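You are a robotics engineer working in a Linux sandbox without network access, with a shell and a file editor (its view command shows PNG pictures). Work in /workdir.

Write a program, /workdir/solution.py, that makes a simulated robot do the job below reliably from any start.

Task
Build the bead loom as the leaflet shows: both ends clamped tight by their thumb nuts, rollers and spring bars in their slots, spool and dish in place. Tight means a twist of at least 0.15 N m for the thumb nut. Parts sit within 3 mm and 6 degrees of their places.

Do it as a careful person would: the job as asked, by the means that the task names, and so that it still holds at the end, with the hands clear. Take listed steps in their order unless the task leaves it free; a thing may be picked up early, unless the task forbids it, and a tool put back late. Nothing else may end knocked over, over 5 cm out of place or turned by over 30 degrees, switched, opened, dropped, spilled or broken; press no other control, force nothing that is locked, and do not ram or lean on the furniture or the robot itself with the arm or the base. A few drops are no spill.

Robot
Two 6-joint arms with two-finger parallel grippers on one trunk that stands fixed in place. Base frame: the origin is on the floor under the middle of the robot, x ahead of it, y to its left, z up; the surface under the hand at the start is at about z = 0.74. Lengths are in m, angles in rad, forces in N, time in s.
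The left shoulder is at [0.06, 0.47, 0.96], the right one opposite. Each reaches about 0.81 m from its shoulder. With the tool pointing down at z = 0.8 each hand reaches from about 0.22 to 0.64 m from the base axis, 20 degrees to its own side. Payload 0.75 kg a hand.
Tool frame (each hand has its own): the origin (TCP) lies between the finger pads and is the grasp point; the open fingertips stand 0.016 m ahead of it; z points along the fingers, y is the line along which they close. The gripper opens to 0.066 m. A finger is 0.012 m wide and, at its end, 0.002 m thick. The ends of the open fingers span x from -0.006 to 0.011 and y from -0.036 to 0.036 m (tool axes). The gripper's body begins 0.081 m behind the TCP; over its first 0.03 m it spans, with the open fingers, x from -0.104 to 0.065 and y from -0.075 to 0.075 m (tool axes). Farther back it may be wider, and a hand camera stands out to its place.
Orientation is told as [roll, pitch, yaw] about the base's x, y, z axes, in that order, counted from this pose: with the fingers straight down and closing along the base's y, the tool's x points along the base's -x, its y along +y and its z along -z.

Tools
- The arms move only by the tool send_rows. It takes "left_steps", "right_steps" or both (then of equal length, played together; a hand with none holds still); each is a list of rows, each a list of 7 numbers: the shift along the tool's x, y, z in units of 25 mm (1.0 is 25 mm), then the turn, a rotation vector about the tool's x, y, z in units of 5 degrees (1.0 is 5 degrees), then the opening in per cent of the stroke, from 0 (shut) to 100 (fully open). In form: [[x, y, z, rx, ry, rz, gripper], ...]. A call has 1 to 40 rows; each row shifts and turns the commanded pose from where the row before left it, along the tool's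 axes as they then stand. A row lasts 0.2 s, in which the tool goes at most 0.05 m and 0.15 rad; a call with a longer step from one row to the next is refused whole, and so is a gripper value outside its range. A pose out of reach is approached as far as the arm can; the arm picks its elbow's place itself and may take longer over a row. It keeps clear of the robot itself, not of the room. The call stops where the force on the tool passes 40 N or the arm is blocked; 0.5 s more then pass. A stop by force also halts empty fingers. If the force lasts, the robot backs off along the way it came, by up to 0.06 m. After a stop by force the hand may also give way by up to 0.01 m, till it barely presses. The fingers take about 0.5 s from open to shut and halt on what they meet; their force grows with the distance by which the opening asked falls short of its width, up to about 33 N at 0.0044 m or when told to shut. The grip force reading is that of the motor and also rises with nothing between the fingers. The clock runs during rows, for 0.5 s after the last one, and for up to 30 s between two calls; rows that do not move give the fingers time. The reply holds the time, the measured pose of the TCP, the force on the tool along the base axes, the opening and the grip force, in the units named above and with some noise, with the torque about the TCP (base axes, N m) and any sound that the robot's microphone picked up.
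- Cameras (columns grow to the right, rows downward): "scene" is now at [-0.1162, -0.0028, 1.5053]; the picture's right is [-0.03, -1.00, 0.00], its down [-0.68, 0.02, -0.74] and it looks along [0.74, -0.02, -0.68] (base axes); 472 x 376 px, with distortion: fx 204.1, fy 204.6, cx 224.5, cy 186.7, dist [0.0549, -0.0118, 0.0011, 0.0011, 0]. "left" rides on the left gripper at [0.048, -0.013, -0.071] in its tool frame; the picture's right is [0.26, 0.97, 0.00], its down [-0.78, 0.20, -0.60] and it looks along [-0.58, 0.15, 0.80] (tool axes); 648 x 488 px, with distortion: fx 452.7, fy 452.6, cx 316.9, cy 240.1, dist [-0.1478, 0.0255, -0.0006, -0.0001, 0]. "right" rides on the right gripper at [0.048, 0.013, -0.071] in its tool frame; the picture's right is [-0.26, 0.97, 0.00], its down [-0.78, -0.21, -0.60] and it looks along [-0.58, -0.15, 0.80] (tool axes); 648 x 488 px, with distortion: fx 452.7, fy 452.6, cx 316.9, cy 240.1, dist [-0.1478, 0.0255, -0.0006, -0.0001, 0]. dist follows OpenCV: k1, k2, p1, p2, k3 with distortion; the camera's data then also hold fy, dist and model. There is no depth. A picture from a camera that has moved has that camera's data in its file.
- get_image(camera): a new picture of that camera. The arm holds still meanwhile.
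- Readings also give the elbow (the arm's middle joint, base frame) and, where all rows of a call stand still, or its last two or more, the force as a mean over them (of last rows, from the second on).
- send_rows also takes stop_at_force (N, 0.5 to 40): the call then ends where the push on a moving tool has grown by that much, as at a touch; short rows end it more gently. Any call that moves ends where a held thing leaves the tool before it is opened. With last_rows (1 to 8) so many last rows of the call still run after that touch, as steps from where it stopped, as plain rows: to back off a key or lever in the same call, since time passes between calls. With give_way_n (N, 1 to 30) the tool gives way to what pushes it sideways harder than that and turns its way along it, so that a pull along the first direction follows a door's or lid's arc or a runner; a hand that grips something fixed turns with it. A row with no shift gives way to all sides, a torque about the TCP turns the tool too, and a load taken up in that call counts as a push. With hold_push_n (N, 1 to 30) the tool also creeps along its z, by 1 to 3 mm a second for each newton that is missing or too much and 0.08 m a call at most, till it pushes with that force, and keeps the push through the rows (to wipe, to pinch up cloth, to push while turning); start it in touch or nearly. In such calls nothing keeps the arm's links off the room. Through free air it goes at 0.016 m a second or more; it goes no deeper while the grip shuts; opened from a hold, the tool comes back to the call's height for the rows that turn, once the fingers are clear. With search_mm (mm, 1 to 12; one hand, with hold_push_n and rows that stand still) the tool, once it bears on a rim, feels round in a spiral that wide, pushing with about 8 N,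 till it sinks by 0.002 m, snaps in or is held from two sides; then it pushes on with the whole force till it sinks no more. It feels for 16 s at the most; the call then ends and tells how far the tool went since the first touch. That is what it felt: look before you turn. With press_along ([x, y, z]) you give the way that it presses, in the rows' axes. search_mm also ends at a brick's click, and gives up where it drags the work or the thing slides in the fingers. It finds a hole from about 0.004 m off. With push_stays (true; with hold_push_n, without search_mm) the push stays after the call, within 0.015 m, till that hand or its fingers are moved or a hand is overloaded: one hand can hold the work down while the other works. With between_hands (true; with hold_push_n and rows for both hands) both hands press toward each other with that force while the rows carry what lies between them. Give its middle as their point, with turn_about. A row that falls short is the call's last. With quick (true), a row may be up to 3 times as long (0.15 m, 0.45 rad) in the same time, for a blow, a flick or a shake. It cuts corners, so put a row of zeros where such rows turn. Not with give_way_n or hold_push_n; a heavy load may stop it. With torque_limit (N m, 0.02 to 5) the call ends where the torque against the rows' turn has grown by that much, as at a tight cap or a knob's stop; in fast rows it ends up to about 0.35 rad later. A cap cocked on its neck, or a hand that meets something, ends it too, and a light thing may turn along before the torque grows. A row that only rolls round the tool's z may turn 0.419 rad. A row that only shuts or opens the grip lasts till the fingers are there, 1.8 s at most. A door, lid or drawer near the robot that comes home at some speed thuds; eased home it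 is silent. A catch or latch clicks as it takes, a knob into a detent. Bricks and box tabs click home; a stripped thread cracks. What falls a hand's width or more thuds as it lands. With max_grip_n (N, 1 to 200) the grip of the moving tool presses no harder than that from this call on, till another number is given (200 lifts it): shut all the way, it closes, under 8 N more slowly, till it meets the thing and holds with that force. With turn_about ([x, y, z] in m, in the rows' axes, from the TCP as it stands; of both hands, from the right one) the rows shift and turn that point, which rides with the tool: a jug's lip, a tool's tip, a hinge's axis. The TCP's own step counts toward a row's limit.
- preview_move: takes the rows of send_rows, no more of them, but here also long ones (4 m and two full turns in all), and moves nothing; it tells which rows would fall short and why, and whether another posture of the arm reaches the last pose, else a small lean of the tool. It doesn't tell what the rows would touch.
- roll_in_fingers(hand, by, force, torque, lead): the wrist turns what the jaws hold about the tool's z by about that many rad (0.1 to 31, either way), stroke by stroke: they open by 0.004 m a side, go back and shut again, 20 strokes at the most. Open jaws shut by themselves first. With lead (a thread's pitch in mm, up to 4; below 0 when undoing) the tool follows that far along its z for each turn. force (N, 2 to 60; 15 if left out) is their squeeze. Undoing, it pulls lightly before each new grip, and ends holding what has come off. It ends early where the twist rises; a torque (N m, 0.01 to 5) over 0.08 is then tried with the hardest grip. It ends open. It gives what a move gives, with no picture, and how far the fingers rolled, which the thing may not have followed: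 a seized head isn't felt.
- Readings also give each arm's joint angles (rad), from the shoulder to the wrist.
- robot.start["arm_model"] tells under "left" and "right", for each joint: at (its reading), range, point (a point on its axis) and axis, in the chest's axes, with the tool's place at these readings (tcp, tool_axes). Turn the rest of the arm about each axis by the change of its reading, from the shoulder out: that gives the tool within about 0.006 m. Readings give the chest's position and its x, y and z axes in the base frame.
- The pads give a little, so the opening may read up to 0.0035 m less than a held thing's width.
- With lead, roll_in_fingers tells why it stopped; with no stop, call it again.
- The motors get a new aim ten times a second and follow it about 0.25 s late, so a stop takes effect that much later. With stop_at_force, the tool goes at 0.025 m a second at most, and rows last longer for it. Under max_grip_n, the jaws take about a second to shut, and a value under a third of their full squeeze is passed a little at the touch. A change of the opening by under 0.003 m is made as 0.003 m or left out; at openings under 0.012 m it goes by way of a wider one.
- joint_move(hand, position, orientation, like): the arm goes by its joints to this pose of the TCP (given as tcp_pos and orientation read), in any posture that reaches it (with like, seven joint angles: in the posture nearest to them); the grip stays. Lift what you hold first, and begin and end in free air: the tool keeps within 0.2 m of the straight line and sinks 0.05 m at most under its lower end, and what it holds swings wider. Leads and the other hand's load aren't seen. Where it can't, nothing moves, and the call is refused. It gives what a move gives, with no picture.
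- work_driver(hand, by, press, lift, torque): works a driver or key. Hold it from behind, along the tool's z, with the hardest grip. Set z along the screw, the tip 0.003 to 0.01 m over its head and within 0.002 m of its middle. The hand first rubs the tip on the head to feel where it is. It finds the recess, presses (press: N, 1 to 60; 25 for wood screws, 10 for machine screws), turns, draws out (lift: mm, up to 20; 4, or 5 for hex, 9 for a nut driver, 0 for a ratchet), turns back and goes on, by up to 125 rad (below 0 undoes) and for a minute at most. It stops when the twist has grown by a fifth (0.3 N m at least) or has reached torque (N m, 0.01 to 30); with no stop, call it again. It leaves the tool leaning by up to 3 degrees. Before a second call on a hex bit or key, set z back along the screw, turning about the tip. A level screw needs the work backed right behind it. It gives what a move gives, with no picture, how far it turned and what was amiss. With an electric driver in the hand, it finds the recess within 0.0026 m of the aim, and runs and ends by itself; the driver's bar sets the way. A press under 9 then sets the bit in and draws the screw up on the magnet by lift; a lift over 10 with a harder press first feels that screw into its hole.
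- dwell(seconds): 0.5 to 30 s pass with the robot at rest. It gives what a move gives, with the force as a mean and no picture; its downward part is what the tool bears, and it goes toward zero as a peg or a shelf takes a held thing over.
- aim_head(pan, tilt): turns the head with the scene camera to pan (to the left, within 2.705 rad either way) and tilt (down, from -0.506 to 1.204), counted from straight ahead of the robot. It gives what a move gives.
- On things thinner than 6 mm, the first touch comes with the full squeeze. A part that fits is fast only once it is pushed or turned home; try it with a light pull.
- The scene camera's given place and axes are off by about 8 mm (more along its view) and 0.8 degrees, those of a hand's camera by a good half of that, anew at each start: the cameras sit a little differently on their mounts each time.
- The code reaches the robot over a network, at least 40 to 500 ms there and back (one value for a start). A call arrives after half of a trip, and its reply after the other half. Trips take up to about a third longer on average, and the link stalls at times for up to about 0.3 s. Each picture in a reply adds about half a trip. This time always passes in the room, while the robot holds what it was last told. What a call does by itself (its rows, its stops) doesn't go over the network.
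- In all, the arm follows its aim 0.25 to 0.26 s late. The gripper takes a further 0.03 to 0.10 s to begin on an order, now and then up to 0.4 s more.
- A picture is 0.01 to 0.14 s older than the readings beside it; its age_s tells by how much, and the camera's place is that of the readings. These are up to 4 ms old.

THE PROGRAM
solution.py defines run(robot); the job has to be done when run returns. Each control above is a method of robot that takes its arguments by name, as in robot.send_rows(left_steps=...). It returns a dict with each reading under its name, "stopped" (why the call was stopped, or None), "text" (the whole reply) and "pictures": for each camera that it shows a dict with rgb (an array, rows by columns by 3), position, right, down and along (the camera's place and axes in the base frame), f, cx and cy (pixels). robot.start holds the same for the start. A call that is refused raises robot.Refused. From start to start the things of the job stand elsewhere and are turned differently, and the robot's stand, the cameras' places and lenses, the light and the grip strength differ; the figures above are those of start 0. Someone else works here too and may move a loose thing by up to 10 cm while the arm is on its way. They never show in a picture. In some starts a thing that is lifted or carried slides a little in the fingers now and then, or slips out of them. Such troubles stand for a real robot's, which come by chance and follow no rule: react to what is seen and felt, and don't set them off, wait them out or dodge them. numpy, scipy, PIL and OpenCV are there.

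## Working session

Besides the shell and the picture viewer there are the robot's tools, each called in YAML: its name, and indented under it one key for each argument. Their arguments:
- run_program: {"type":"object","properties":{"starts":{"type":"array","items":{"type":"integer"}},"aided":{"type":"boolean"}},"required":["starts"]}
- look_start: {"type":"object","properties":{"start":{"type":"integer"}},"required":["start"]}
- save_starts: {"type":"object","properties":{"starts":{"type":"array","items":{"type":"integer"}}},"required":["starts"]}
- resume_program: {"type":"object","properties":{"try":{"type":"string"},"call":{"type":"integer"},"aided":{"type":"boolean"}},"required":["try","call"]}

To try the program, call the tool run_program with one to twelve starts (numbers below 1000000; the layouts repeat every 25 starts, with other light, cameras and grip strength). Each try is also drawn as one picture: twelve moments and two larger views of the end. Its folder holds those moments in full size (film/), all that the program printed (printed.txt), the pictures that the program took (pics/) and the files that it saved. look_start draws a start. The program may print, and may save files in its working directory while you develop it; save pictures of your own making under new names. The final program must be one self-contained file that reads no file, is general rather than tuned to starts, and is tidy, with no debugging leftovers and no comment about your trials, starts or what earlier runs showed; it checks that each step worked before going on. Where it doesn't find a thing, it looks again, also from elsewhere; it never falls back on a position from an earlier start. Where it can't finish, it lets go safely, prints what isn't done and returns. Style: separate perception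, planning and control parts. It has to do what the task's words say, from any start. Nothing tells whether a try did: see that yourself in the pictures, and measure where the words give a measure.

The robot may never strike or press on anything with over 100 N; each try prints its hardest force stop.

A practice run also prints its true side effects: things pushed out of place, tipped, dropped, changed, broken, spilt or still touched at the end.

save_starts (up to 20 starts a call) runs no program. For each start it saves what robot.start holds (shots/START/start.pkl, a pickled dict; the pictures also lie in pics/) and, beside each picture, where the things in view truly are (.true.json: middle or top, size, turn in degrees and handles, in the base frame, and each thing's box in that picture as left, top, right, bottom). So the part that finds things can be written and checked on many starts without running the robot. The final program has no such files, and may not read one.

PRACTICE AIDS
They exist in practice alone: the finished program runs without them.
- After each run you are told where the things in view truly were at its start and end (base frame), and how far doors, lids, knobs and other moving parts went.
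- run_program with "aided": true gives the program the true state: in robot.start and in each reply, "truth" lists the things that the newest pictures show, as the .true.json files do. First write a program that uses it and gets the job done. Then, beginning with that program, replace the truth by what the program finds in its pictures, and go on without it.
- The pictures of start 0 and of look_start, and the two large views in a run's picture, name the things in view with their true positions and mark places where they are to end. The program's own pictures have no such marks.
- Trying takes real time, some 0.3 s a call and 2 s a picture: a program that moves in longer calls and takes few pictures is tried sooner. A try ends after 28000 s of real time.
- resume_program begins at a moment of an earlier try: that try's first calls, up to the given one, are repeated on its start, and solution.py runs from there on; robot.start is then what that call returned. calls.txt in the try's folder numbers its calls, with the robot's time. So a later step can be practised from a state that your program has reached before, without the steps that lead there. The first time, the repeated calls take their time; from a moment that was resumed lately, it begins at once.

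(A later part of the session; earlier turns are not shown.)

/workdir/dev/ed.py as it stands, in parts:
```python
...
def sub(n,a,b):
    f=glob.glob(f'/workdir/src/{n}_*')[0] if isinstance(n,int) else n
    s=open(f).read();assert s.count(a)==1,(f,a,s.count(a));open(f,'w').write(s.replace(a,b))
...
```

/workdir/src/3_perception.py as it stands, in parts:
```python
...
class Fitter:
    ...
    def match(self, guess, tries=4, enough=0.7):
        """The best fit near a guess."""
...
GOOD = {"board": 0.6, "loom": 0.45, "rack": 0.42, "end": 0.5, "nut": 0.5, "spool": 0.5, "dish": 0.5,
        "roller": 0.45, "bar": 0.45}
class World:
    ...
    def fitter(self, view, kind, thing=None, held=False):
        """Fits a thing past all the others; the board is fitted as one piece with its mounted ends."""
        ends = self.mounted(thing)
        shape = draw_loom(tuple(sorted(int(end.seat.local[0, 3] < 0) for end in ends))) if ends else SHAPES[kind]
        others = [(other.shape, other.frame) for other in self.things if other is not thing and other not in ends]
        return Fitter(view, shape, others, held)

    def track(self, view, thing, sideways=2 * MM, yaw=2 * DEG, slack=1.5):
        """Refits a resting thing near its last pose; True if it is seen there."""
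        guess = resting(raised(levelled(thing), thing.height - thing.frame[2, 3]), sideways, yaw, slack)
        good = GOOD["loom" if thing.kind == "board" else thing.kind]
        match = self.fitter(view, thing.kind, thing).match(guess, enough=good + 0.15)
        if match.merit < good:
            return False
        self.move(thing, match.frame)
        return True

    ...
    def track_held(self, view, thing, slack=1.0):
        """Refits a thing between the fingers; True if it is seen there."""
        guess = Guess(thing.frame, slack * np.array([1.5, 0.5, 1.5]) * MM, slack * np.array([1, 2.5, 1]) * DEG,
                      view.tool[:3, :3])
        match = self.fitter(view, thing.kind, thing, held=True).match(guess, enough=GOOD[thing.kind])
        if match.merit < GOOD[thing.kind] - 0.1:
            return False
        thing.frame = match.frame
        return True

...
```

```bash
cd /workdir; cat src/5_control.py
```

```text
# ---------------------------------------------------------------------------------------------
# Control: one soft arm with its gripper and camera
# ---------------------------------------------------------------------------------------------

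class Arm:
    """Moves by joint angles, aiming ahead of them by the sag and friction that it keeps learning."""

    REVERSAL = np.array([1.5, 4, 4, 1.5, 1.5, 1.5]) * 1e-3

    def __init__(self, robot, hand):
        self.robot, self.hand, self.kinematics = robot, hand, Kinematics(hand)
        self.side = np.sign(self.kinematics.shoulder[1])
        self.opening, self.held, self.hold = FULL_OPENING, None, None
        self.read(robot.start)
        self.view = View(robot.start["pictures"][hand])
        self.told_mount = inverse(self.kinematics.forward(self.joints)) @ self.view.told
        self.calibration = Calibration(hand, self.told_mount)
        self.tints, self.mounts = [], []
        self.heading, self.driven = np.ones(6), np.zeros(6, bool)
        self.biases = {way: np.zeros(6) for way in (1, -1)}
        self.aim = self.sent = self.joints

    @property
    def tool(self):
        return self.calibration.tool(self.joints)

    def read(self, reply):
        self.reply, self.width = reply, reply[f"{self.hand}_gripper_width"]
        rotation = Rotation.from_euler("xyz", reply[f"{self.hand}_orientation"]).as_matrix() @ TOOL_DOWN
        self.joints = self.kinematics.solve(pose(rotation, reply[f"{self.hand}_tcp_pos"]))
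        if self.held:
            self.held.frame = self.tool @ self.hold

    def look(self):
        view = self.view = View(self.robot.get_image(camera=self.hand)["pictures"][self.hand])
        view.hand, view.joints = self.hand, self.kinematics.solve(view.told @ inverse(self.told_mount))
        if len(self.mounts) < 3 and self.width > FULL_OPENING - MM:
            mount = find_mount(view, self.told_mount)
            if mount is not None:
                self.mounts.append(offset(self.told_mount, mount))
                self.calibration.remount(nudge(self.told_mount, np.median(self.mounts, 0)))
        view.place(self.calibration, fingers(self.width))
        if len(self.tints) < 7:
            self.tints.append(view.table_tint())
        view.tint = np.median(self.tints, 0)
        return view

    def lead(self, joints):
        """How far the aim has to be ahead of the joints for them to get there."""
        reach = Kinematics.UPPER * np.sin(joints[1]) + Kinematics.FORE * np.sin(joints[1] + joints[2])
        sag, friction = np.array([0, -36 * reach, -9, 0, 0, 0]), np.array([2.8, 4.5 + 18 * reach, 6, 2.8, 2.8, 2.8])
        learnt = sum((1 + way * self.heading) / 2 * bias for way, bias in self.biases.items())
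        return (sag + self.heading * friction) * 1e-3 + learnt

    def learn(self, goal, gain=0.5):
        error = np.clip(goal - self.joints, -0.015, 0.015)
        for way, bias in self.biases.items():
            bias[:] = np.clip(bias + gain * error * (self.heading != -way) * self.driven, -0.03, 0.03)

    def row(self, step=np.eye(4)):
        return np.r_[step[:3, 3] / 0.025, turn_vector(step) / (5 * DEG), 100 * self.opening / FULL_OPENING].tolist()

    def rows_to(self, aims, pace, pivot=(0, 0, 0)):
        """Evenly paced rows along these aims, for a pivot that rides with the tool."""
        aims = np.vstack([self.sent, aims])
        poses = [self.kinematics.forward(aim) @ shift(*pivot) for aim in aims]
        steps = np.array([offset(*pair) for pair in zip(poses, poses[1:])])
        lengths = np.max([np.linalg.norm(steps[:, :3], axis=1) / pace, np.linalg.norm(steps[:, 3:], axis=1) / 0.12,
                          np.abs(np.diff(aims, axis=0)).max(1) / 0.14], 0)
        marks, rows, last = np.r_[0, np.cumsum(lengths + 1e-6)], [], poses[0]
        for mark in np.linspace(0, marks[-1], int(marks[-1]) + 2)[1:]:
            following = self.kinematics.forward([np.interp(mark, marks, column) for column in aims.T])
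            rows.append(self.row(inverse(last) @ following @ shift(*pivot)))
            last = following @ shift(*pivot)
        self.sent = aims[-1]
        return rows

    def send(self, rows, **options):
        for first in range(0, len(rows), 40):
            self.read(self.robot.send_rows(**{f"{self.hand}_steps": rows[first:first + 40]}, **options))
            if self.reply["stopped"]:
                self.lose_track()
                raise Setback(f"the {self.hand} arm was stopped: {self.reply['stopped']}")

    def follow(self, legs, pace=0.03, gain=0.5):
        """Goes along legs, each a list of postures, with a short rest between them."""
        rows, expected = [], self.joints
        for leg in legs:
            aims, self.driven = [], np.zeros(6, bool)
            for goal in leg:
                step = goal - expected
                driven = np.abs(step) > np.where(np.sign(step) == self.heading, 4e-4, self.REVERSAL)
                self.heading = np.where(driven, np.sign(step), self.heading)
                self.aim = np.where(driven, goal + self.lead(goal), self.aim)
                expected, self.driven = np.where(driven, goal, expected), self.driven | driven
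                aims.append(self.aim)
            rows += self.rows_to(aims, pace) + [self.row()]
        self.send(rows[:-1])
        self.learn(legs[-1][-1], gain)

    def line(self, start, end):
        count = int(np.linalg.norm(offset(start, end) * [1, 1, 1, 0.2, 0.2, 0.2]) / 0.015) + 1
        postures = self.calibration.joints(np.array([between(start, end, share / count) for share in range(1, count + 1)]))
        return np.clip(postures, LOWEST - [0, 0, 0.25, 0.4, 0.15, 0.15], HIGHEST + [0, 0.014, 0.1, 0.4, 0.07, 0.15])

    def go(self, *tools, pace=0.02, gain=0.5):
        """Takes the tool through these poses in straight lines."""
        self.follow([self.line(*pair) for pair in zip((self.tool,) + tools, tools)], pace, gain)

    def settle(self, tool, tolerance, tries=3):
        for _ in range(tries):
            self.go(tool, pace=0.012)
            if np.linalg.norm(offset(self.tool, tool) * [1, 1, 0.5, 0.05, 0.05, 0.05]) < tolerance:
                break

    def grip(self, opening):
        self.opening = opening
        self.send([self.row()], max_grip_n=200)

    def grips(self, kind):
        return -4.5 * MM < self.width - WIDTHS[kind] < 2 * MM

    def ratchet(self, tool, strokes, slowness, opening):
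        """Turns what stands between the pads clockwise; gives the twist that the last stroke met.
        The strokes shake the joints loose, so the aim makes no allowance for their friction."""
        goal = self.calibration.joints(tool @ shift(*PADS) @ spin(SWING * Z) @ shift(*-PADS))
        self.heading, self.driven, self.opening = np.zeros(6), np.arange(6) < 5, opening
        self.aim = goal + self.lead(goal)
        rows = self.rows_to([self.aim], 0.012, PADS)
        for self.opening, angle, count in ((opening, -2 * SWING, 2), (0.0, 2 * SWING, 2 * slowness)) * strokes:
            rows += [self.row()] + [self.row(spin(angle / count * Z))] * count + [self.row()]
        self.send(rows, max_grip_n=28, turn_about=PADS.tolist())
        self.learn(goal, 0.3)
        return self.reply[f"{self.hand}_moment"][2]

    def relax(self):
        """Takes the aim back to where the arm is, so that it presses on nothing."""
        self.heading = np.zeros(6)
        self.aim = self.joints + self.lead(self.joints)
        self.send(self.rows_to([self.aim], 0.012))

    def lose_track(self):
        """After a call that moved the aim by itself, takes it to be near the arm."""
        self.biases = {way: np.zeros(6) for way in (1, -1)}
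        self.aim = self.sent = self.joints + self.lead(self.joints)

    def regain_track(self):
        """In free air, sets the aim outright."""
        self.lose_track()
        tool = self.kinematics.forward(self.aim)
        angles = Rotation.from_matrix(tool[:3, :3] @ TOOL_DOWN).as_euler("xyz")
        self.read(self.robot.joint_move(hand=self.hand, position=tool[:3, 3].tolist(), orientation=angles.tolist(),
                                        like=list(self.reply[f"{self.hand}_joint angles"])))
```

```bash
cd /workdir; cat src/6_task.py
```

```text
# ---------------------------------------------------------------------------------------------
# The job: looking round, the skills, and their order
# ---------------------------------------------------------------------------------------------

ORDER = ("end", "nut", "roller", "bar", "spool", "dish")
SURVEY = ((0.44, 0.03), (0.38, 0.25), (0.56, 0.15), (0.58, 0.3), (0.3, 0.15), (0.3, 0.38), (0.62, 0.03))
STUDIES = ((0, 0.36), (0.05, 0.28), (-0.05, 0.28), (0, 0.24), (0, 0.3))
PATIENCE = 10


class Builder:
    def __init__(self, robot):
        self.robot, self.world = robot, World()
        self.arms = [Arm(robot, hand) for hand in HANDS]
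        self.sightings, self.searched, self.active, self.oriented = [], [], self.arms[0], False

    # Getting about

    def park(self, arm):
        tool = level(0.32, 0.38 * arm.side, 1.0, -0.3 * arm.side) @ pose(TOOL_DOWN)
        arm.follow(plan_path(self.world, arm, arm.calibration.joints(tool)))

    def travel(self, arm, joints):
        if joints is None:
            raise Setback("no posture for the next move")
        if self.active is not arm:
            self.park(self.active)
        self.active = arm
        arm.follow(plan_path(self.world, arm, joints))

    def look_at(self, arm, point, span, rotation=None, used=()):
        if not arm.held:
            arm.opening = FULL_OPENING
        self.travel(arm, plan_view(self.world, arm, point, span, rotation, used))
        return arm.look()

    def nearer_arm(self, point):
        arms = [arm for arm in self.arms if not arm.held]
        return min(arms, key=lambda arm: np.linalg.norm(point - arm.kinematics.shoulder) - 0.1 * (arm is self.active))

    # Finding things

    def study(self, arm, thing, along, span):
        """Looks at a thing from a new posture and calibrates the arm on it; True if it is seen."""
        used = [sighting.joints for sighting in self.sightings if sighting.hand == arm.hand]
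        view = self.look_at(arm, carry(thing.frame, thing.shape.middle + along * X), span, used=used)
        doubt = 1 / (1 + len(used))
        fitter = self.world.fitter(view, thing.kind, thing)
        match = fitter.match(resting(levelled(thing), 0.025 * doubt, 0.07 * doubt, 14 * doubt), enough=0.8)
        if match.merit < GOOD[thing.kind] + (0.08 if match.edges < 0.85 else -0.1):
            return False
        match = fitter.refine(match.frame, Guess(match.frame, 0.05, 0.3), (3, 2, 2))
        self.sightings.append(Sighting(view, match, (thing, thing.moves), TABLE))
        calibrate({each.hand: each.calibration for each in self.arms}, self.sightings)
        frame = arm.calibration.tool(view.joints) @ arm.calibration.mount @ self.sightings[-1].seen
        self.world.move(thing, level(*frame[:2, 3], TABLE, yaw_of(frame)))
        return True

    def scan(self, view):
        for kind in ("board", "rack", "end", "spool", "dish", "nut"):
            if self.world.missing(kind) and not (kind in PARTS and self.world.sought(kind)):
                self.world.discover(view, kind)
        self.world.read_rack(view)

    def look_from(self, arm, point, span, bearing=0):
        """Looks down at a point from the arm's own side, or from so many degrees round it."""
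        outward = point - arm.kinematics.shoulder
        return self.look_at(arm, point, span, turn((np.arctan2(outward[1], outward[0]) + bearing * DEG) * Z) @ TOOL_DOWN)

    def overlook(self, arm, spot):
        return self.look_from(arm, np.r_[spot, TABLE], 0.38)

    def examine(self, view, kind, point):
        """Finds out from several sides whether and how a part lies where a view hints at one."""
        world, shape = self.world, SHAPES[kind]
        frame = world.locate([view], kind, point)
        if frame is not None:
            point = carry(frame, shape.middle)
            arm = self.nearer_arm(point)
            views = [self.look_from(arm, point, 0.16 + 0.7 * shape.radius, bearing) for bearing in (-120, -40, 40, 120)]
            frame = world.locate(views, kind, point)
        if frame is not None:
            world.add(kind, frame, frame[2, 3])

    def get_bearings(self):
        """Finds the board, calibrates both arms on it and maps the table."""
        world = self.world
        for self.active in self.arms[::-1]:
            self.active.regain_track()
            self.park(self.active)
        for arm, (x, y) in itertools.product(self.arms, SURVEY):
            if world.missing("board"):
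                world.discover(self.overlook(arm, (x, y * arm.side)), "board", 14)
        if world.missing("board"):
            raise Setback("the board can't be found")
        for arm in self.arms:
            if sum(self.study(arm, world.board, along, span) for along, span in STUDIES) < 3:
                world.lose(world.board)
                raise Setback("the board isn't where it was")
            views = []
            for x, y in SURVEY[1:4]:
                views.append(self.overlook(arm, (x, y * arm.side)))
                self.scan(views[-1])
            for thing in world.all("end") + world.all("rack"):
                if thing.frame[1, 3] * arm.side > 0:
                    for span in (0.22, 0.19):
                        self.study(arm, thing, 0, span)
            for view in views:
                view.place(arm.calibration, view.gripper)
                self.scan(view)
            world.clutter.learn(views, world.things)
        self.oriented = True

    def search(self, kind):
        """Looks for a missing thing round where it was last known, and then all over the table."""
        world = self.world
        count, last = world.missing(kind), [thing.middle[:2] for thing in sum(world.lost, []) if thing.kind == kind]
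        spots = [(spot, span) for span in (0.32, 0.24, 0.28) for spot in last]
        spots += [((x, y * arm.side), 0.32) for arm in self.arms for x, y in SURVEY]
        for spot, span in spots:
            point = np.r_[spot, TABLE]
            arm = self.nearer_arm(point)
            view = self.look_at(arm, point, span + 0.3 * SHAPES[kind].radius, used=self.searched)
            self.searched.append(arm.joints)
            self.scan(view)
            world.read_seats(view, kind)
            for hint in world.hints(view, kind) if kind in PARTS else ():
                if world.missing(kind) == count:
                    self.examine(view, kind, hint)
            if world.missing(kind) < count:
                return
        raise Setback(f"a {kind} can't be found")

    def refit(self, arm, view, thing):
        """Updates the pose of a thing that should be in view; gives how far it was off.
        An empty hand looks again from elsewhere before it takes the thing to be gone."""
        world, before = self.world, thing.frame
        if not world.follow(view, thing):
            if not arm.held:
                view = self.look_at(arm, thing.middle, 0.17 + 0.7 * thing.shape.radius, used=[view.joints])
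            if arm.held or not world.follow(view, thing):
                while thing.seat and not world.track(view, thing.seat.host, 5 * MM, 3 * DEG):
                    thing = thing.seat.host
                world.lose(thing)
                raise Setback(f"the {thing.kind} isn't where it was")
        return distance(before, thing.frame)

    def revisit(self, arm, thing, span, rotation=None):
        return self.refit(arm, self.look_at(arm, thing.middle, span, rotation), thing)

    def confirm(self, arm, thing):
        """Checks that a part sits in its seat, if need be from several sides."""
        world, views = self.world, []
        for span in (0.17, 0.2, 0.15, 0.22, 0.17):
            rotation, used = None if views else arm.tool[:3, :3], [view.joints for view in views]
            views.append(self.look_at(arm, thing.middle, span + 0.7 * thing.shape.radius, rotation, used))
            world.track(views[-1], thing.seat.host)
            if world.fit_seat(views[-1], thing.seat, thing) is not None:
                return
        point = thing.middle + thing.seat.entry / 2 * Z
        world.lose(thing)
        frame = world.locate(views, thing.kind, point)
        if frame is not None:
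            world.add(thing.kind, frame, frame[2, 3])
        raise Setback(f"the {thing.kind} isn't in its place")

    # Skills

    def approach(self, arm, thing, tool):
        """Brings the open fingers down round a thing."""
        height = carry(thing.frame, thing.shape.hull)[:, 2].max() - carry(tool, (0, 0, 16 * MM))[2]
        arm.opening = opening_for(thing.kind)
        self.travel(arm, arm.calibration.joints(tool @ shift(0, 0, -height - 0.025)))
        arm.settle(tool @ shift(0, 0, -height - 0.008), 1.8 * MM)
        arm.go(tool @ shift(0, 0, -5 * MM), pace=0.012)
        arm.settle(tool, 1.6 * MM)

    def take(self, arm, thing, grip):
        """Looks at a thing from close by and closes the fingers on it."""
        def stance():
            frame = plan_stance(self.world, arm, thing, levelled(thing), grip.local)[1]
            if frame is None:
                raise Setback(f"no room to grip the {thing.kind}")
            return frame @ grip.local

        for _ in range(3):
            if self.revisit(arm, thing, 0.13 + thing.shape.radius, stance()[:3, :3]) < 0.012:
                break
        tool = stance()
        self.approach(arm, thing, tool)
        arm.grip(0.0)
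        if not arm.grips(thing.kind):
            raise Setback(f"the fingers missed the {thing.kind}")
        arm.hold = inverse(grip.local)
        arm.hold[:3, 3] += (inverse(arm.tool) @ tool)[:3, 3] * [1, 0, 1]

    def lift(self, arm, thing):
        arm.held, thing.seat = thing, None
        arm.go(raised(arm.tool, 0.03), pace=0.012)

    def release(self, arm, thing):
        arm.relax()
        arm.held = None
        arm.grip(opening_for(thing.kind))
        height = carry(thing.frame, thing.shape.hull)[:, 2].max() - carry(arm.tool, (0, 0, 16 * MM))[2]
        arm.go(arm.tool @ shift(0, 0, -height - 0.03), pace=0.015)

    def check_hold(self, arm, view):
        """Measures how the thing sits in the fingers; it may have slid down in them."""
        thing = arm.held
        for sag, slack in ((0, 1), (0, 4), (0.012, 4), (0.024, 4), (0.036, 4)):
            thing.frame = raised(view.tool @ arm.hold, -sag)
            if self.world.track_held(view, thing, slack):
                arm.hold = inverse(view.tool) @ thing.frame
                return
        raise Setback(f"the {thing.kind} isn't seen between the fingers")

    def bring(self, arm, seat):
        """Carries the held thing over a seat; gives a function from its height to the tool's pose."""
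        thing = arm.held
        frame = plan_stance(self.world, arm, thing, seat.frame, inverse(arm.hold))[1]
        if frame is None:
            raise Setback(f"no room to put the {thing.kind} down")
        alike = inverse(seat.frame) @ frame

        def stance(height):
            return raised(levelled(seat) @ alike, height) @ inverse(arm.hold)

        if seat.host:
            self.travel(arm, plan_peek(self.world, arm, seat, stance(seat.entry + 0.04)))
            view = arm.look()
            self.check_hold(arm, view)
            self.refit(arm, view, seat.host)
        self.travel(arm, arm.calibration.joints(stance(seat.entry + 0.03)))
        if not seat.host:
            self.check_hold(arm, arm.look())
        arm.go(stance(seat.entry + 0.012))
        self.check_hold(arm, arm.look())
        return stance

    def insert(self, arm, seat, stance):
        """Lowers the held thing step by step, lifting it and trying a little aside where it sticks.
        True once it is down."""
        def height():
            return arm.tool[2, 3] - stance(0)[2, 3]

        home, lowest = seat.floor + min(4 * MM, (seat.entry - seat.floor) / 2), seat.floor - 3.5 * MM
        arm.settle(stance(seat.entry + 5 * MM), 1.2 * MM, 2)
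        misses, aside = 0, np.eye(4)
        for _ in range(30):
            start = height()
            target = max(start - 9 * MM, lowest)
            arm.go(aside @ stance(target), pace=0.005, gain=0)
            arm.learn(arm.calibration.joints(aside @ stance(height())), 0.4)
            if height() < home and target == lowest:
                return True
            if height() > target + 3 * MM and (height() > seat.entry - 2.5 * MM or height() > start - 2 * MM):
                misses += 1
                if misses > 9:
                    break
                radius = 0.6 * MM * np.sqrt(misses - 1)
                aside = shift(radius * np.cos(2.4 * misses), radius * np.sin(2.4 * misses), 0)
                arm.go(aside @ stance(height() + 4 * MM), pace=0.01)
        arm.go(stance(seat.entry + 0.03), pace=0.01)
        return False

    def place(self, arm, seat):
        thing = arm.held
        if not any(self.insert(arm, seat, self.bring(arm, seat)) for _ in range(3)):
            raise Setback(f"the {thing.kind} doesn't go in")
        self.release(arm, thing)
        self.world.put(thing, seat)

    def carry_out(self, move):
        self.take(move.arm, move.thing, move.grip)
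        self.lift(move.arm, move.thing)
        self.place(move.arm, move.seat)
        if move.seat.host:
            self.confirm(move.arm, move.thing)

    def slide_board(self, arm, end, grip, goal):
        """Slides the loom over the table, held by one of its ends."""
        self.take(arm, end, grip)
        start, hold = arm.tool, inverse(arm.tool) @ self.world.board.frame
        goal = goal @ inverse(hold)
        biases = {way: bias.copy() for way, bias in arm.biases.items()}
        count = int(np.linalg.norm(offset(start, goal) * [1, 1, 1, 0.1, 0.1, 0.1]) / 0.008) + 1
        for step in range(1, count + 4):
            arm.go(between(start, goal, min(1, step / count)), pace=0.008, gain=0.8)
        arm.biases = biases
        frame = arm.tool @ hold
        self.world.move(self.world.board, level(*frame[:2, 3], TABLE, yaw_of(frame)))
        self.release(arm, end)
        self.revisit(arm, self.world.board, 0.3)
        self.confirm(arm, end)

    def watch_nut(self, arm, nut, stance):
        """Opens the fingers round a nut and follows the loom as it creeps; gives the nut's height."""
        arm.grip(opening_for("nut"))
        before, height = stance(), self.world.follow_nut(arm.look(), nut)
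        if height is None:
            raise Setback("the nut isn't seen between the fingers")
        if distance(before, stance()) > 4 * MM:
            arm.settle(stance(), 1.6 * MM)
        return height

    def turn_nut(self, arm, nut, stance, strokes, slowness):
        twist = arm.ratchet(stance(), strokes, slowness, WIDTHS["nut"] + 7 * MM)
        if not arm.grips("nut"):
            raise Setback("the fingers slid off the nut")
        if arm.width < WIDTHS["nut"] - 1.7 * MM:
            self.watch_nut(arm, nut, stance)
        return twist

    def spin_down(self, arm, nut, stance):
        """Spins a nut till it is seen low and either resists or has had three turns more."""
        lows = 0
        for _ in range(10):
            lows = lows + 1 if self.watch_nut(arm, nut, stance) < MM else 0
            for _ in range(4):
                if self.turn_nut(arm, nut, stance, 3, 1) > 0.2 and lows:
                    return
            if lows == 2:
                return
        raise Setback("the nut doesn't go down")

    def draw_up(self, arm, nut, stance):
        """Tightens a nut that is down; where the fingers slip early, slow strokes take it farther."""
        for number in range(40):
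            slowness = 15 if np.median(nut.twists or 1) < 0.23 else 1
            if number % 2 == 0 or slowness > 1:
                self.watch_nut(arm, nut, stance)
            nut.twists.append(self.turn_nut(arm, nut, stance, 1, slowness))
            if nut.tight:
                return
        nut.twists = []
        raise Setback("the nut doesn't get tight")

    def tighten(self, nut):
        plan = plan_tightening(self.arms, nut)
        if plan is None:
            raise Setback("no arm reaches the nut from above")
        (arm, local), world = plan, self.world

        def stance():
            return levelled(nut.seat) @ local

        self.refit(arm, self.look_at(arm, nut.middle, 0.17, stance()[:3, :3]), world.board)
        self.approach(arm, nut, stance())
        if not nut.twists:
            self.spin_down(arm, nut, stance)
        self.draw_up(arm, nut, stance)
        arm.grip(opening_for("nut"))
        arm.go(raised(stance(), 0.06))
        arm.regain_track()
        self.revisit(arm, world.board, 0.3)

    # The order of things

    def next_job(self, kind):
        """What to do next for the parts of a kind, or None if they are out of reach."""
        world = self.world
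        for nut in world.seated("nut"):
            if not nut.tight:
                return plan_tightening(self.arms, nut) and functools.partial(self.tighten, nut)
        if not world.loose(kind):
            return functools.partial(self.search, kind)
        upright = [thing for thing in world.loose(kind) if not toppled(thing)]
        if upright:
            move = plan_move(world, self.arms, upright, world.open_seats(kind))
        else:
            move = plan_righting(world, self.arms, world.loose(kind)[0])
        return move.arm and functools.partial(self.carry_out, move)

    def undone(self):
        return [kind for kind in ORDER if sum(kind != "nut" or thing.tight for thing in self.world.seated(kind)) < PARTS[kind]]

    def progress(self):
        return sum(thing.placed + thing.tight for thing in self.world.things)

    def advance(self):
        """Does the next step of the leaflet, or what is needed for it."""
        for kind in ("board", "rack") + ORDER:
            if self.world.sought(kind):
                return self.search(kind)
        kind = self.undone()[0]
        slide = plan_slide(self.world, self.arms, 0.9)
        job = None if slide else self.next_job(kind)
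        if job:
            return job()
        slide = slide or plan_slide(self.world, self.arms, 0.05)
        if not slide:
            raise Setback(f"the {kind} or its place is out of reach")
        return self.slide_board(*slide)

    def inspect(self):
        """Looks the finished loom over, half by half."""
        world = self.world
        for end in world.seated("end"):
            arm = self.nearer_arm(end.middle)
            view = self.look_at(arm, (2 * end.middle + world.board.middle) / 3, 0.25)
            self.refit(arm, view, world.board)
            for thing in world.riders(world.board):
                unclamped = thing.kind not in ("end", "nut") and distance(thing.frame, end.frame) < 0.13
                if unclamped and world.fit_seat(view, thing.seat, thing) is None:
                    self.confirm(arm, thing)

    def recover(self):
        """Gets the working hand free and empty."""
        arm, world = next((arm for arm in self.arms if arm.held), self.active), self.world
        thing = arm.held
        if thing and arm.width < WIDTHS[thing.kind] - 6 * MM:
            world.lose(thing)
            arm.held = thing = None
        if not thing:
            arm.relax()
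            arm.grip(max(arm.opening, min(FULL_OPENING, arm.width + 0.01)))
        arm.go(raised(arm.tool, max(0.0, 0.87 - arm.tool[2, 3])), pace=0.015)
        arm.regain_track()
        if thing:
            if world.missing("board"):
                self.search("board")
            self.place(arm, plan_spot(world, arm))

    def work(self):
        if not self.oriented:
            self.get_bearings()
        while self.undone():
            self.advance()
        self.inspect()

    def let_go(self):
        """Opens a hand that found no place for its load, as low down as it can."""
        for arm in self.arms:
            if arm.held:
                depth = 0.0
                while clearance(self.world, [(arm.held.shape, raised(arm.held.frame, -depth))], [arm.held]) > MM:
                    depth += MM
                arm.go(raised(arm.tool, -depth), pace=0.01)
                self.release(arm, arm.held)

    def attempt(self, *steps):
        """Does these steps; False if one of them fails."""
        try:
            for step in steps:
                step()
        except (Setback, self.robot.Refused) as setback:
            print("setback:", setback)
            return False
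        return True


def run(robot):
    builder = Builder(robot)
    done, furthest, failures = builder.attempt(builder.work), 0, 0
    while not done and failures < PATIENCE:
        done = builder.attempt(builder.recover, builder.work)
        failures = 0 if builder.progress() > furthest else failures + 1
        furthest = max(furthest, builder.progress())
    if not done:
        builder.attempt(builder.recover)
        builder.attempt(builder.let_go)
        print("not done:", ", ".join(builder.undone()) or "the last check")
    for arm in builder.arms:
        builder.attempt(functools.partial(builder.park, arm))
```

```bash
cd /workdir/dev; cat ed.py ck.py an20.py mk.py m7.py hooks.py m17.py; grep -n -i "setback" ../runs/033_start*/printed.txt | head -40
```

```text
import glob
def sub(n,a,b):
    f=glob.glob(f'/workdir/src/{n}_*')[0] if isinstance(n,int) else n
    s=open(f).read();assert s.count(a)==1,(f,a,s.count(a));open(f,'w').write(s.replace(a,b))
def cut(n,a,b,new):
    """replace from the start of a up to the start of b (or the end if b is None)"""
    f=glob.glob(f'/workdir/src/{n}_*')[0] if isinstance(n,int) else n
    s=open(f).read();assert s.count(a)==1,(f,a,s.count(a));i=s.index(a);j=len(s) if b is None else s.index(b,i+1);open(f,'w').write(s[:i]+new+s[j:])
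from show import *
import io,zlib
def loadck(t,n):
    d=glob.glob(f'/workdir/runs/{t}*')[0];data=pickle.load(open(d+'/log.pkl','rb'))[1][n]
    u=pickle.Unpickler(io.BytesIO(zlib.decompress(data)))
    u.persistent_load=lambda k:None if k=='robot' or k.startswith('view:') else globals()[k[6:]] if k.startswith('class:') else SHAPES[k]
    return u.load()
from drops import *
def tilt(kind,T): return np.degrees(np.arccos(np.clip(T[2,:3]@SHAPES[kind].axis,-1,1)))
kinds=sys.argv[1].split(',')
for t,d,e in drops():
    if e['kind'] not in kinds: continue
    b=loadck(t,e['n']);w=b.world;c=np.array(e['truth']['centre']);k=e['kind'];V=[getview(d,x['no'],x) for x in e['views']];out=[];p=None
    t0=time.time()
    for v in V[:2]:
        o=[]
        for h in w.hints(v,k):
            r=w.locate([v],k,h)
            if r is None: o.append('-');continue
            m=carry(r,SHAPES[k].middle);ok=np.linalg.norm(m-c)<.04;o.append('Y' if ok else 'other')
            if ok and p is None: p=m
        out.append(' '.join(o))
        if p is not None: break
    t1=time.time()
    if p is None: p=c+.008;out.append('NOHINT')
    r=w.locate(V[2:],k,p);t2=time.time()
    if r is None: print(t[9:],k,e['n'],out,'NOT FOUND');continue
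    th=w.add(k,r,r[2,3]);s=''
    m=plan_righting(w,b.arms,th) if toppled(th) else plan_move(w,b.arms,[th],w.open_seats(k) or list(table_spots(w,th,*b.arms)))
    s='no move' if not m.arm else '%s cost %.1f lean %.0f -> %s up%.0f'%(m.arm.hand,m.cost,np.degrees(np.arctan2(m.grip.local[0,2],-m.grip.local[2,2])),'seat' if m.seat.host else m.seat.frame[:2,3],uprightness(k,m.seat.frame))
    print(t[9:],k,e['n'],e['truth']['tilt'],out,((carry(r,SHAPES[k].middle)-c)*1e3).round(1),'tilt %.0f'%tilt(k,r),s,'%.0f+%.0f+%.0fs'%(t1-t0,t2-t1,time.time()-t2),flush=True)
"""mk.py MAIN [TRY CALL]: builds solution.py with hooks"""
import sys,glob,pickle,base64
s=''.join(open(f).read() for f in sorted(glob.glob('/workdir/src/*.py')))
if len(sys.argv)>1:
    s+=open('/workdir/dev/hooks.py').read()
    ck=None
    if len(sys.argv)>2:
        n=int(sys.argv[3]);ck=(n,base64.b64encode(pickle.load(open(glob.glob(f'/workdir/runs/{sys.argv[2]}*')[0]+'/log.pkl','rb'))[1][n]).decode())
    s+='\nRESUME=%r\n'%(ck,)+open(sys.argv[1]).read()
open('/workdir/solution.py','w').write(s);compile(s,'solution.py','exec')
PATIENCE=4
_run=run;_B=Builder.__init__
def run(robot):
    robot=Spy(robot)
    if RESUME:
        b=restore(robot,*RESUME);b.robot=robot
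        Builder.__init__=lambda s,r:s.__dict__.update(b.__dict__)
    try: _run(robot);say('finished',echo=True)
    except Exception: say(traceback.format_exc()[-500:],echo=True)
    dump()


# ---- development hooks ----
import pickle,base64,zlib,time,traceback
np.set_printoptions(precision=2,suppress=True,linewidth=200)
LOG=[];STATE={'n':0,'t':0,'txt':[]}
def say(*a,echo=False):
    s='%d %.0fs '%(STATE['n'],STATE['t'])+' '.join(str(x) for x in a);STATE['txt'].append(s)
    if echo: print(s)
class Spy:
    def __init__(s,robot): s.__dict__['r']=robot
    def __getattr__(s,k):
        v=getattr(s.r,k)
        if not callable(v) or k=='Refused': return v
        def f(**kw):
            STATE['n']+=1;r=v(**kw);STATE['t']=r.get('t',STATE['t'])
            if k=='get_image': STATE['pic']=STATE['n']
            elif k!='send_rows' or r.get('stopped') or r.get('sound') or 'sound' in r['text']: say(k,{a:b for a,b in kw.items() if 'steps' not in a and a not in('like','position','orientation')},'stopped:',r.get('stopped'),'' if k=='joint_move' else [l for l in r['text'].split('\n') if not l.startswith(('left_','right_','chest','head','t:'))])
            return r
        return f
LOOMS={'loom'+''.join(map(str,s)):draw_loom(s) for s in[(),(0,),(1,),(0,1)]}
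def kind_of(sh): return [k for k,v in {**SHAPES,**LOOMS}.items() if v is sh][0]
def wrap_(cls,name,after=None,before=None):
    f=getattr(cls,name)
    def g(self,*a,**k):
        if before: before(self,*a,**k)
        r=f(self,*a,**k)
        if after: after(self,r,*a,**k)
        return r
    setattr(cls,name,g)
U6=np.r_[[MM]*3,[DEG]*3]
def _look(arm,v): v.no=STATE['pic'];v.width=arm.width
wrap_(Arm,'look',_look)
def _match(f,m,g,*a,**k):
    v=f.view;held=f.mask is v.covered
    LOG.append(dict(tag='fit',no=v.no,hand=v.hand,kind=kind_of(f.shape),camera=v.camera,tool=v.tool,joints=v.joints,width=v.width,tint=v.tint,guess=g.frame,spread=g.spread,axes=g.axes,frame=m.frame,merit=m.merit,held=held,blockers=[(kind_of(s),T) for s,T in f.blockers[:len(f.blockers)-held]]))
    say('  fit',v.no,kind_of(f.shape),'held'*held,'m%.2f e%.2f p%.2f s%.2f'%(m.merit,m.edges,m.paint,m.sight),g.axes.T@offset(g.frame,m.frame)/U6)
wrap_(Fitter,'match',_match)
def _follow(arm,r,legs,*a,**k):
    g=legs[-1][-1];T=arm.calibration.tool(g)
    LOG.append(dict(tag='go',n=STATE['n'],hand=arm.hand,goal=g,q=arm.joints,aim=arm.aim,heading=arm.heading,force=arm.reply[arm.hand+'_ft_force'],t=STATE['t']))
    say('  go',arm.hand[0],arm.tool[:3,3]*1e3,'err',offset(T,arm.tool)/U6,'F',arm.reply[arm.hand+'_ft_force'],'w%.1f'%(arm.width*1e3))
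wrap_(Arm,'follow',_follow)
wrap_(Arm,'grip',lambda arm,r,o:say('  grip %.1f -> %.1f'%(o*1e3,arm.width*1e3),arm.reply[arm.hand+'_gripper_force'],arm.tool[:3,3]*1e3))
wrap_(Arm,'ratchet',lambda arm,r,*a:say('  ratchet',a[1:],'twist',r,'w%.1f'%(arm.width*1e3),arm.reply[arm.hand+'_gripper_force'],arm.tool[:3,3]*1e3))
_cal=calibrate
def calibrate(c,S):
    e=_cal(c,S);say('  cal',e.round(1));return e
def _desc(x):
    if isinstance(x,(Thing,Seat)): return '%s%s'%(x.kind,(x.frame[:3,3]*1e3).round(1))
    if isinstance(x,Arm): return x.hand
    if isinstance(x,Move): return '%s %s->%s cost %.1f lean %.0f'%(x.arm.hand,_desc(x.thing),_desc(x.seat),x.cost,np.degrees(np.arcsin(x.grip.local[0,2])))
    return ''
for _n in('take','lift','release','bring','insert','slide_board','carry_out','tighten','search','inspect','recover','confirm'):
    if hasattr(Builder,_n): wrap_(Builder,_n,before=(lambda n:lambda b,*a,**k:say(n.upper(),*map(_desc,a)))(_n))
wrap_(Builder,'advance',before=lambda b:checkpoint(b))
def print(*a,_p=print):
    if a[0]=='setback:': say('SETBACK',*a[1:]);_p(STATE['txt'][-1][:110])
    else: _p(*a)
def checkpoint(b):
    def enc(o):
        if isinstance(o,Shape): return kind_of(o)
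        if isinstance(o,Spy): return 'robot'
        if isinstance(o,View): return 'view:'+o.hand
    import io;f=io.BytesIO();p=pickle.Pickler(f);p.persistent_id=lambda o:enc(o) or ('class:'+o.__name__ if isinstance(o,type) and globals().get(o.__name__) is o and o.__name__ in OWN else None);p.dump(b)
    STATE.setdefault('ck',{})[STATE['n']]=zlib.compress(f.getvalue());say('CHECKPOINT')
OWN=('Builder','Arm','World','Thing','Seat','Clutter','Calibration','Kinematics','Sighting','Grip','Move')
def restore(robot,n,data):
    import io;u=pickle.Unpickler(io.BytesIO(zlib.decompress(base64.b64decode(data))))
    u.persistent_load=lambda k:robot if k=='robot' else None if k.startswith('view:') else globals()[k[6:]] if k.startswith('class:') else {**SHAPES,**LOOMS}[k]
    STATE['n']=n;b=u.load()
    if 'patch' in globals(): patch(b)
    return b
def dump():
    open('log.txt','w').write('\n'.join(STATE['txt'])+'\n');pickle.dump((LOG,STATE.get('ck',{})),open('log.pkl','wb'))
# normal flow, but the fingers are opened on purpose during some carries, to practise the recovery; no tightening
PATIENCE=4
rng=np.random.default_rng()
PLAN={'nut':2,'end':int(rng.random()<.4),'roller':int(rng.random()<.5),'bar':int(rng.random()<.4),'spool':int(rng.random()<.8),'dish':int(rng.random()<.7)}
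_travel=Builder.travel
def travel(b,arm,joints):
    th=arm.held
    if not(th and joints is not None and PLAN[th.kind] and getattr(b,'fresh',0)): b.fresh=0;return _travel(b,arm,joints)
    b.fresh=0;PLAN[th.kind]-=1;b.active=arm
    def send(rows,**k):
        n=len(rows);k0=int(rng.integers(1,min(n,7)+1)) if rng.random()<.7 else int(rng.integers(1,n+1))
        rows=[list(r) for r in rows[:k0+2]];arm.opening=min(.066,arm.width+.004)
        for r in rows[k0-1:]: r[6]=100*arm.opening/.066
        for i in range(0,len(rows),40): arm.read(b.robot.send_rows(**{arm.hand+'_steps':rows[i:i+40]}))
        say('DROP',th.kind,'row',k0,'of',n,(arm.held.frame[:3,3]*1e3).round(),echo=True)
    arm.send=send;arm.follow(plan_path(b.world,arm,joints));del arm.send
    arm.regain_track();arm.grip(0.0);raise Setback('let fall')
Builder.travel=travel
_co=Builder.carry_out
def carry_out(b,m):
    b.want=bool(m.seat.host) and not getattr(m.thing,'dropped',0);return _co(b,m)
Builder.carry_out=carry_out
_lift=Builder.lift
def lift(b,arm,th):
    _lift(b,arm,th);b.fresh=b.want and PLAN[th.kind]
    if b.fresh: th.dropped=1
Builder.lift=lift
def tighten(b,nut): nut.twists=[.3]*6
Builder.tighten=tighten
def _loc(w,f,views,kind,point): say('LOCATE',kind,len(views),(point*1e3).round(),None if f is None else ((f[:3,3]*1e3).round(),'up %.2f'%uprightness(kind,f)))
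wrap_(World,'locate',_loc)
_run=run
def run(robot):
    robot=Spy(robot)
    if RESUME:
        b=restore(robot,*RESUME);b.robot=robot
        Builder.__init__=lambda s,r:s.__dict__.update(b.__dict__)
        for k in PLAN: PLAN[k]=0
    try: _run(robot);say('finished',echo=True)
    except Exception: say(traceback.format_exc()[-500:],echo=True)
    dump()
../runs/033_start54/printed.txt:1:546 1336s SETBACK no room to put the dish down
../runs/033_start57/printed.txt:1:477 1059s SETBACK the spool isn't where it was
../runs/033_start61/printed.txt:1:155 267s SETBACK the end isn't seen between the fingers
../runs/033_start61/printed.txt:2:489 1059s SETBACK the left arm was stopped: stopped in row 17 (left hand): the held thing left the tool; the c
../runs/033_start61/printed.txt:3:569 1190s SETBACK the bar or its place is out of reach
../runs/033_start61/printed.txt:4:573 1217s SETBACK the bar or its place is out of reach
../runs/033_start61/printed.txt:5:577 1245s SETBACK the bar or its place is out of reach
../runs/033_start61/printed.txt:6:581 1272s SETBACK the bar or its place is out of reach
../runs/033_start61/printed.txt:7:585 1298s SETBACK the bar or its place is out of reach
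../runs/033_start66/printed.txt:1:385 1027s SETBACK the left arm was stopped: stopped in row 9 (left hand): the held thing left the tool; the co
../runs/033_start67/printed.txt:1:258 548s SETBACK the nut isn't where it was
../runs/033_start67/printed.txt:2:276 594s SETBACK the nut isn't where it was
../runs/033_start68/printed.txt:1:65 133s SETBACK the board isn't where it was
../runs/033_start68/printed.txt:2:350 789s SETBACK the fingers slid off the nut
../runs/033_start68/printed.txt:3:473 1042s SETBACK the end isn't where it was
```

```bash
cd /workdir/dev; cat > /tmp/e.py <<'EOF'
from ed import *
sub(3,'match(guess, enough=good + 0.15)','match(guess, enough=good + 0.25)')
sub(3,'match = self.fitter(view, thing.kind, thing, held=True).match(guess, enough=GOOD[thing.kind])\n        if match.merit < GOOD[thing.kind] - 0.1:\n            return False\n        thing.frame','match = self.fitter(view, thing.kind, thing, held=True).match(guess, enough=0.8)\n        if match.merit < GOOD[thing.kind] - 0.1:\n            return False\n        thing.frame')
EOF
PYTHONPATH=. python /tmp/e.py; L=../runs/033_start68/log.txt; grep -n "SETBACK" $L; awk '$1>=50 && $1<=80' $L | cut -c1-170 | head -70
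```

```text
120:65 133s SETBACK the board isn't where it was
486:350 789s SETBACK the fingers slid off the nut
648:473 1042s SETBACK the end isn't where it was
50 102s   fit 50 board  m0.78 e0.87 p0.57 s0.42 [0.36 1.6  0.13 0.04 0.24 0.09]
50 102s   fit 50 end  m0.02 e0.08 p0.06 s0.99 [-0.11 -0.36  2.26  1.03 -0.55 -0.21]
50 102s   fit 50 board  m0.78 e0.87 p0.57 s0.42 [-0.01  0.02  0.18  0.03  0.25 -0.01]
50 102s   fit 50 end  m0.00 e0.00 p0.00 s0.00 [0. 0. 0. 0. 0. 0.]
51 106s   go l [558.21 368.39 990.18] err [ 0.59  1.42 -2.3   0.45  0.09  0.05] F [14.0, 0.3, 1.2] w66.0
52 106s   fit 52 board  m0.00 e0.00 p0.00 s0.00 [0. 0. 0. 0. 0. 0.]
52 106s   fit 52 end  m0.00 e0.00 p0.00 s0.00 [0. 0. 0. 0. 0. 0.]
52 106s   fit 52 board  m0.00 e0.00 p0.00 s0.00 [0. 0. 0. 0. 0. 0.]
52 106s   fit 52 end  m0.00 e0.00 p0.00 s0.00 [0. 0. 0. 0. 0. 0.]
53 110s   go l [278.69 216.84 992.52] err [ 1.07 -0.13  0.04 -0.21 -0.04  0.08] F [6.1, -3.4, 1.4] w66.0
54 110s   fit 54 end  m0.61 e0.61 p0.86 s0.82 [-0.61 -1.72  0.71  0.27 -0.12 46.05]
54 110s   fit 54 end  m0.19 e0.19 p0.79 s0.87 [-0.73  0.3   0.24  0.1  -0.27 -1.47]
54 110s   fit 54 board  m0.57 e0.76 p0.43 s0.66 [ 0.98 -1.56  0.25  0.32  0.26 -0.01]
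54 110s   fit 54 end  m0.02 e0.09 p0.11 s0.07 [-0.2  -0.45 -0.24  1.38 -0.55 -0.26]
54 110s   fit 54 board  m0.57 e0.76 p0.43 s0.66 [ 0.   -0.01  0.23  0.31  0.26 -0.  ]
54 110s   fit 54 end  m0.02 e0.07 p0.03 s0.89 [-0.22  0.37 -2.27  0.31 -0.17  0.45]
54 110s CHECKPOINT
54 110s CARRY_OUT left end[262.5 353.9 740.7]->end[316.5 110.1 760.6] cost 2.2 lean -15
54 110s TAKE left end[262.5 353.9 740.7] 
55 114s   go l [273.26 342.69 893.34] err [-0.03 -1.19  0.03 -0.04 -0.14  0.3 ] F [1.5, -0.8, 2.9] w66.0
56 114s   fit 56 end  m0.76 e0.76 p0.82 s1.00 [-0.79 -0.83  1.55 -0.14  0.11 -0.16]
57 115s   go l [259.36 349.92 842.07] err [ 0.68 -0.    0.27 -0.06 -0.18 -0.03] F [1.1, -1.1, 3.0] w66.0
58 116s   go l [256.2  346.6  825.56] err [ 0.58 -0.16  0.18  0.05 -0.13  0.08] F [1.5, -0.3, 4.4] w66.0
59 118s   go l [243.45 335.44 764.35] err [-0.73  0.47  0.27  0.23  0.24 -0.28] F [2.4, -0.3, 2.9] w66.0
60 119s   go l [243.53 333.97 759.13] err [ 0.25 -0.07 -0.12 -0.01 -0.31  0.03] F [2.4, 1.0, 3.4] w66.0
61 120s   grip 0.0 -> 57.3 27.3 [242.82 334.29 758.72]
61 120s LIFT left end[261.7 353.1 741.6]
62 122s   go l [241.91 335.   788.84] err [-0.9   0.71  0.13  0.15 -0.16  0.32] F [5.5, -1.7, -7.1] w57.3
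62 122s BRING left end[316.5 110.1 760.6]
64 133s   go l [368.95 161.32 841.02] err [ 1.1  -2.5   1.05 -0.13 -0.43 -0.63] F [-2.4, 2.6, 1.3] w57.3
65 133s   fit 65 end held m0.61 e0.63 p0.88 s0.42 [-0.24 -0.32  0.2   0.07  0.08 -0.23]
65 133s   fit 65 board  m0.24 e0.32 p0.53 s0.22 [ 3.93  1.14  0.04  0.01 -0.06  0.05]
65 133s   fit 65 board  m0.41 e0.67 p0.47 s0.11 [-25.11  -2.76   0.27  -0.09   0.17  -0.13]
65 133s SETBACK the board isn't where it was
65 133s RECOVER
66 136s   go l [367.9  160.99 868.29] err [-1.05 -0.33 -1.71  0.37  0.64 -0.18] F [0.0, -0.2, -6.5] w57.3
67 137s joint_move {'hand': 'left'} stopped: None 
67 137s SEARCH 
68 142s   go l [ 321.11  380.04 1000.63] err [ 1.11  0.04  0.63 -0.01 -0.25 -0.07] F [7.1, -2.6, -0.1] w57.3
69 147s   go r [ 348.64   36.74 1002.99] err [-1.57  0.54  0.22 -0.01 -0.05  0.06] F [-3.3, -8.5, -1.7] w66.0
70 147s   fit 70 board  m0.90 e0.90 p0.86 s0.91 [  11.53    0.72   -0.01   -0.12   -0.08 -171.93]
70 147s   fit 70 board  m0.75 e0.75 p0.86 s0.91 [-0.05  0.03 -0.14  0.07 -0.04 -0.02]
70 147s BRING left end[445. 270. 740.]
71 153s   go r [ 318.37 -379.59 1000.9 ] err [-1.63  0.41  0.9  -0.19 -0.14 -0.05] F [6.0, 2.3, 0.5] w66.0
72 156s   go l [421.   284.29 795.42] err [-0.97  0.51  0.03  0.05  0.18 -0.08] F [-6.5, 3.2, 1.7] w57.0
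73 156s   fit 73 end held m0.73 e0.76 p0.90 s0.42 [0.18 0.04 0.24 0.04 0.46 0.  ]
74 157s   go l [421.98 284.02 777.17] err [-0.06  0.33 -0.19 -0.02  0.03 -0.17] F [1.0, 0.1, 2.3] w57.0
75 157s   fit 75 end held m0.70 e0.73 p0.91 s0.42 [ 0.01 -0.    0.08  0.03  0.11  0.02]
75 157s INSERT left end[445. 270. 740.] 
76 158s   go l [421.62 284.11 770.03] err [-0.4   0.43 -0.35  0.02  0.2  -0.2 ] F [0.3, 0.2, 2.5] w57.0
77 159s   go l [423.05 283.36 761.32] err [ 1.03 -0.32  0.28 -0.01 -0.34  0.45] F [2.0, -0.8, 3.1] w57.0
78 160s   go l [421.83 283.97 757.79] err [-0.2   0.29  3.9   0.04 -0.03  0.13] F [-3.4, 2.1, 11.5] w57.3
78 160s RELEASE left end[444.8 270.4 740.4]
80 162s   grip 66.0 -> 66.0 0.0 [421.93 283.77 757.79]
```

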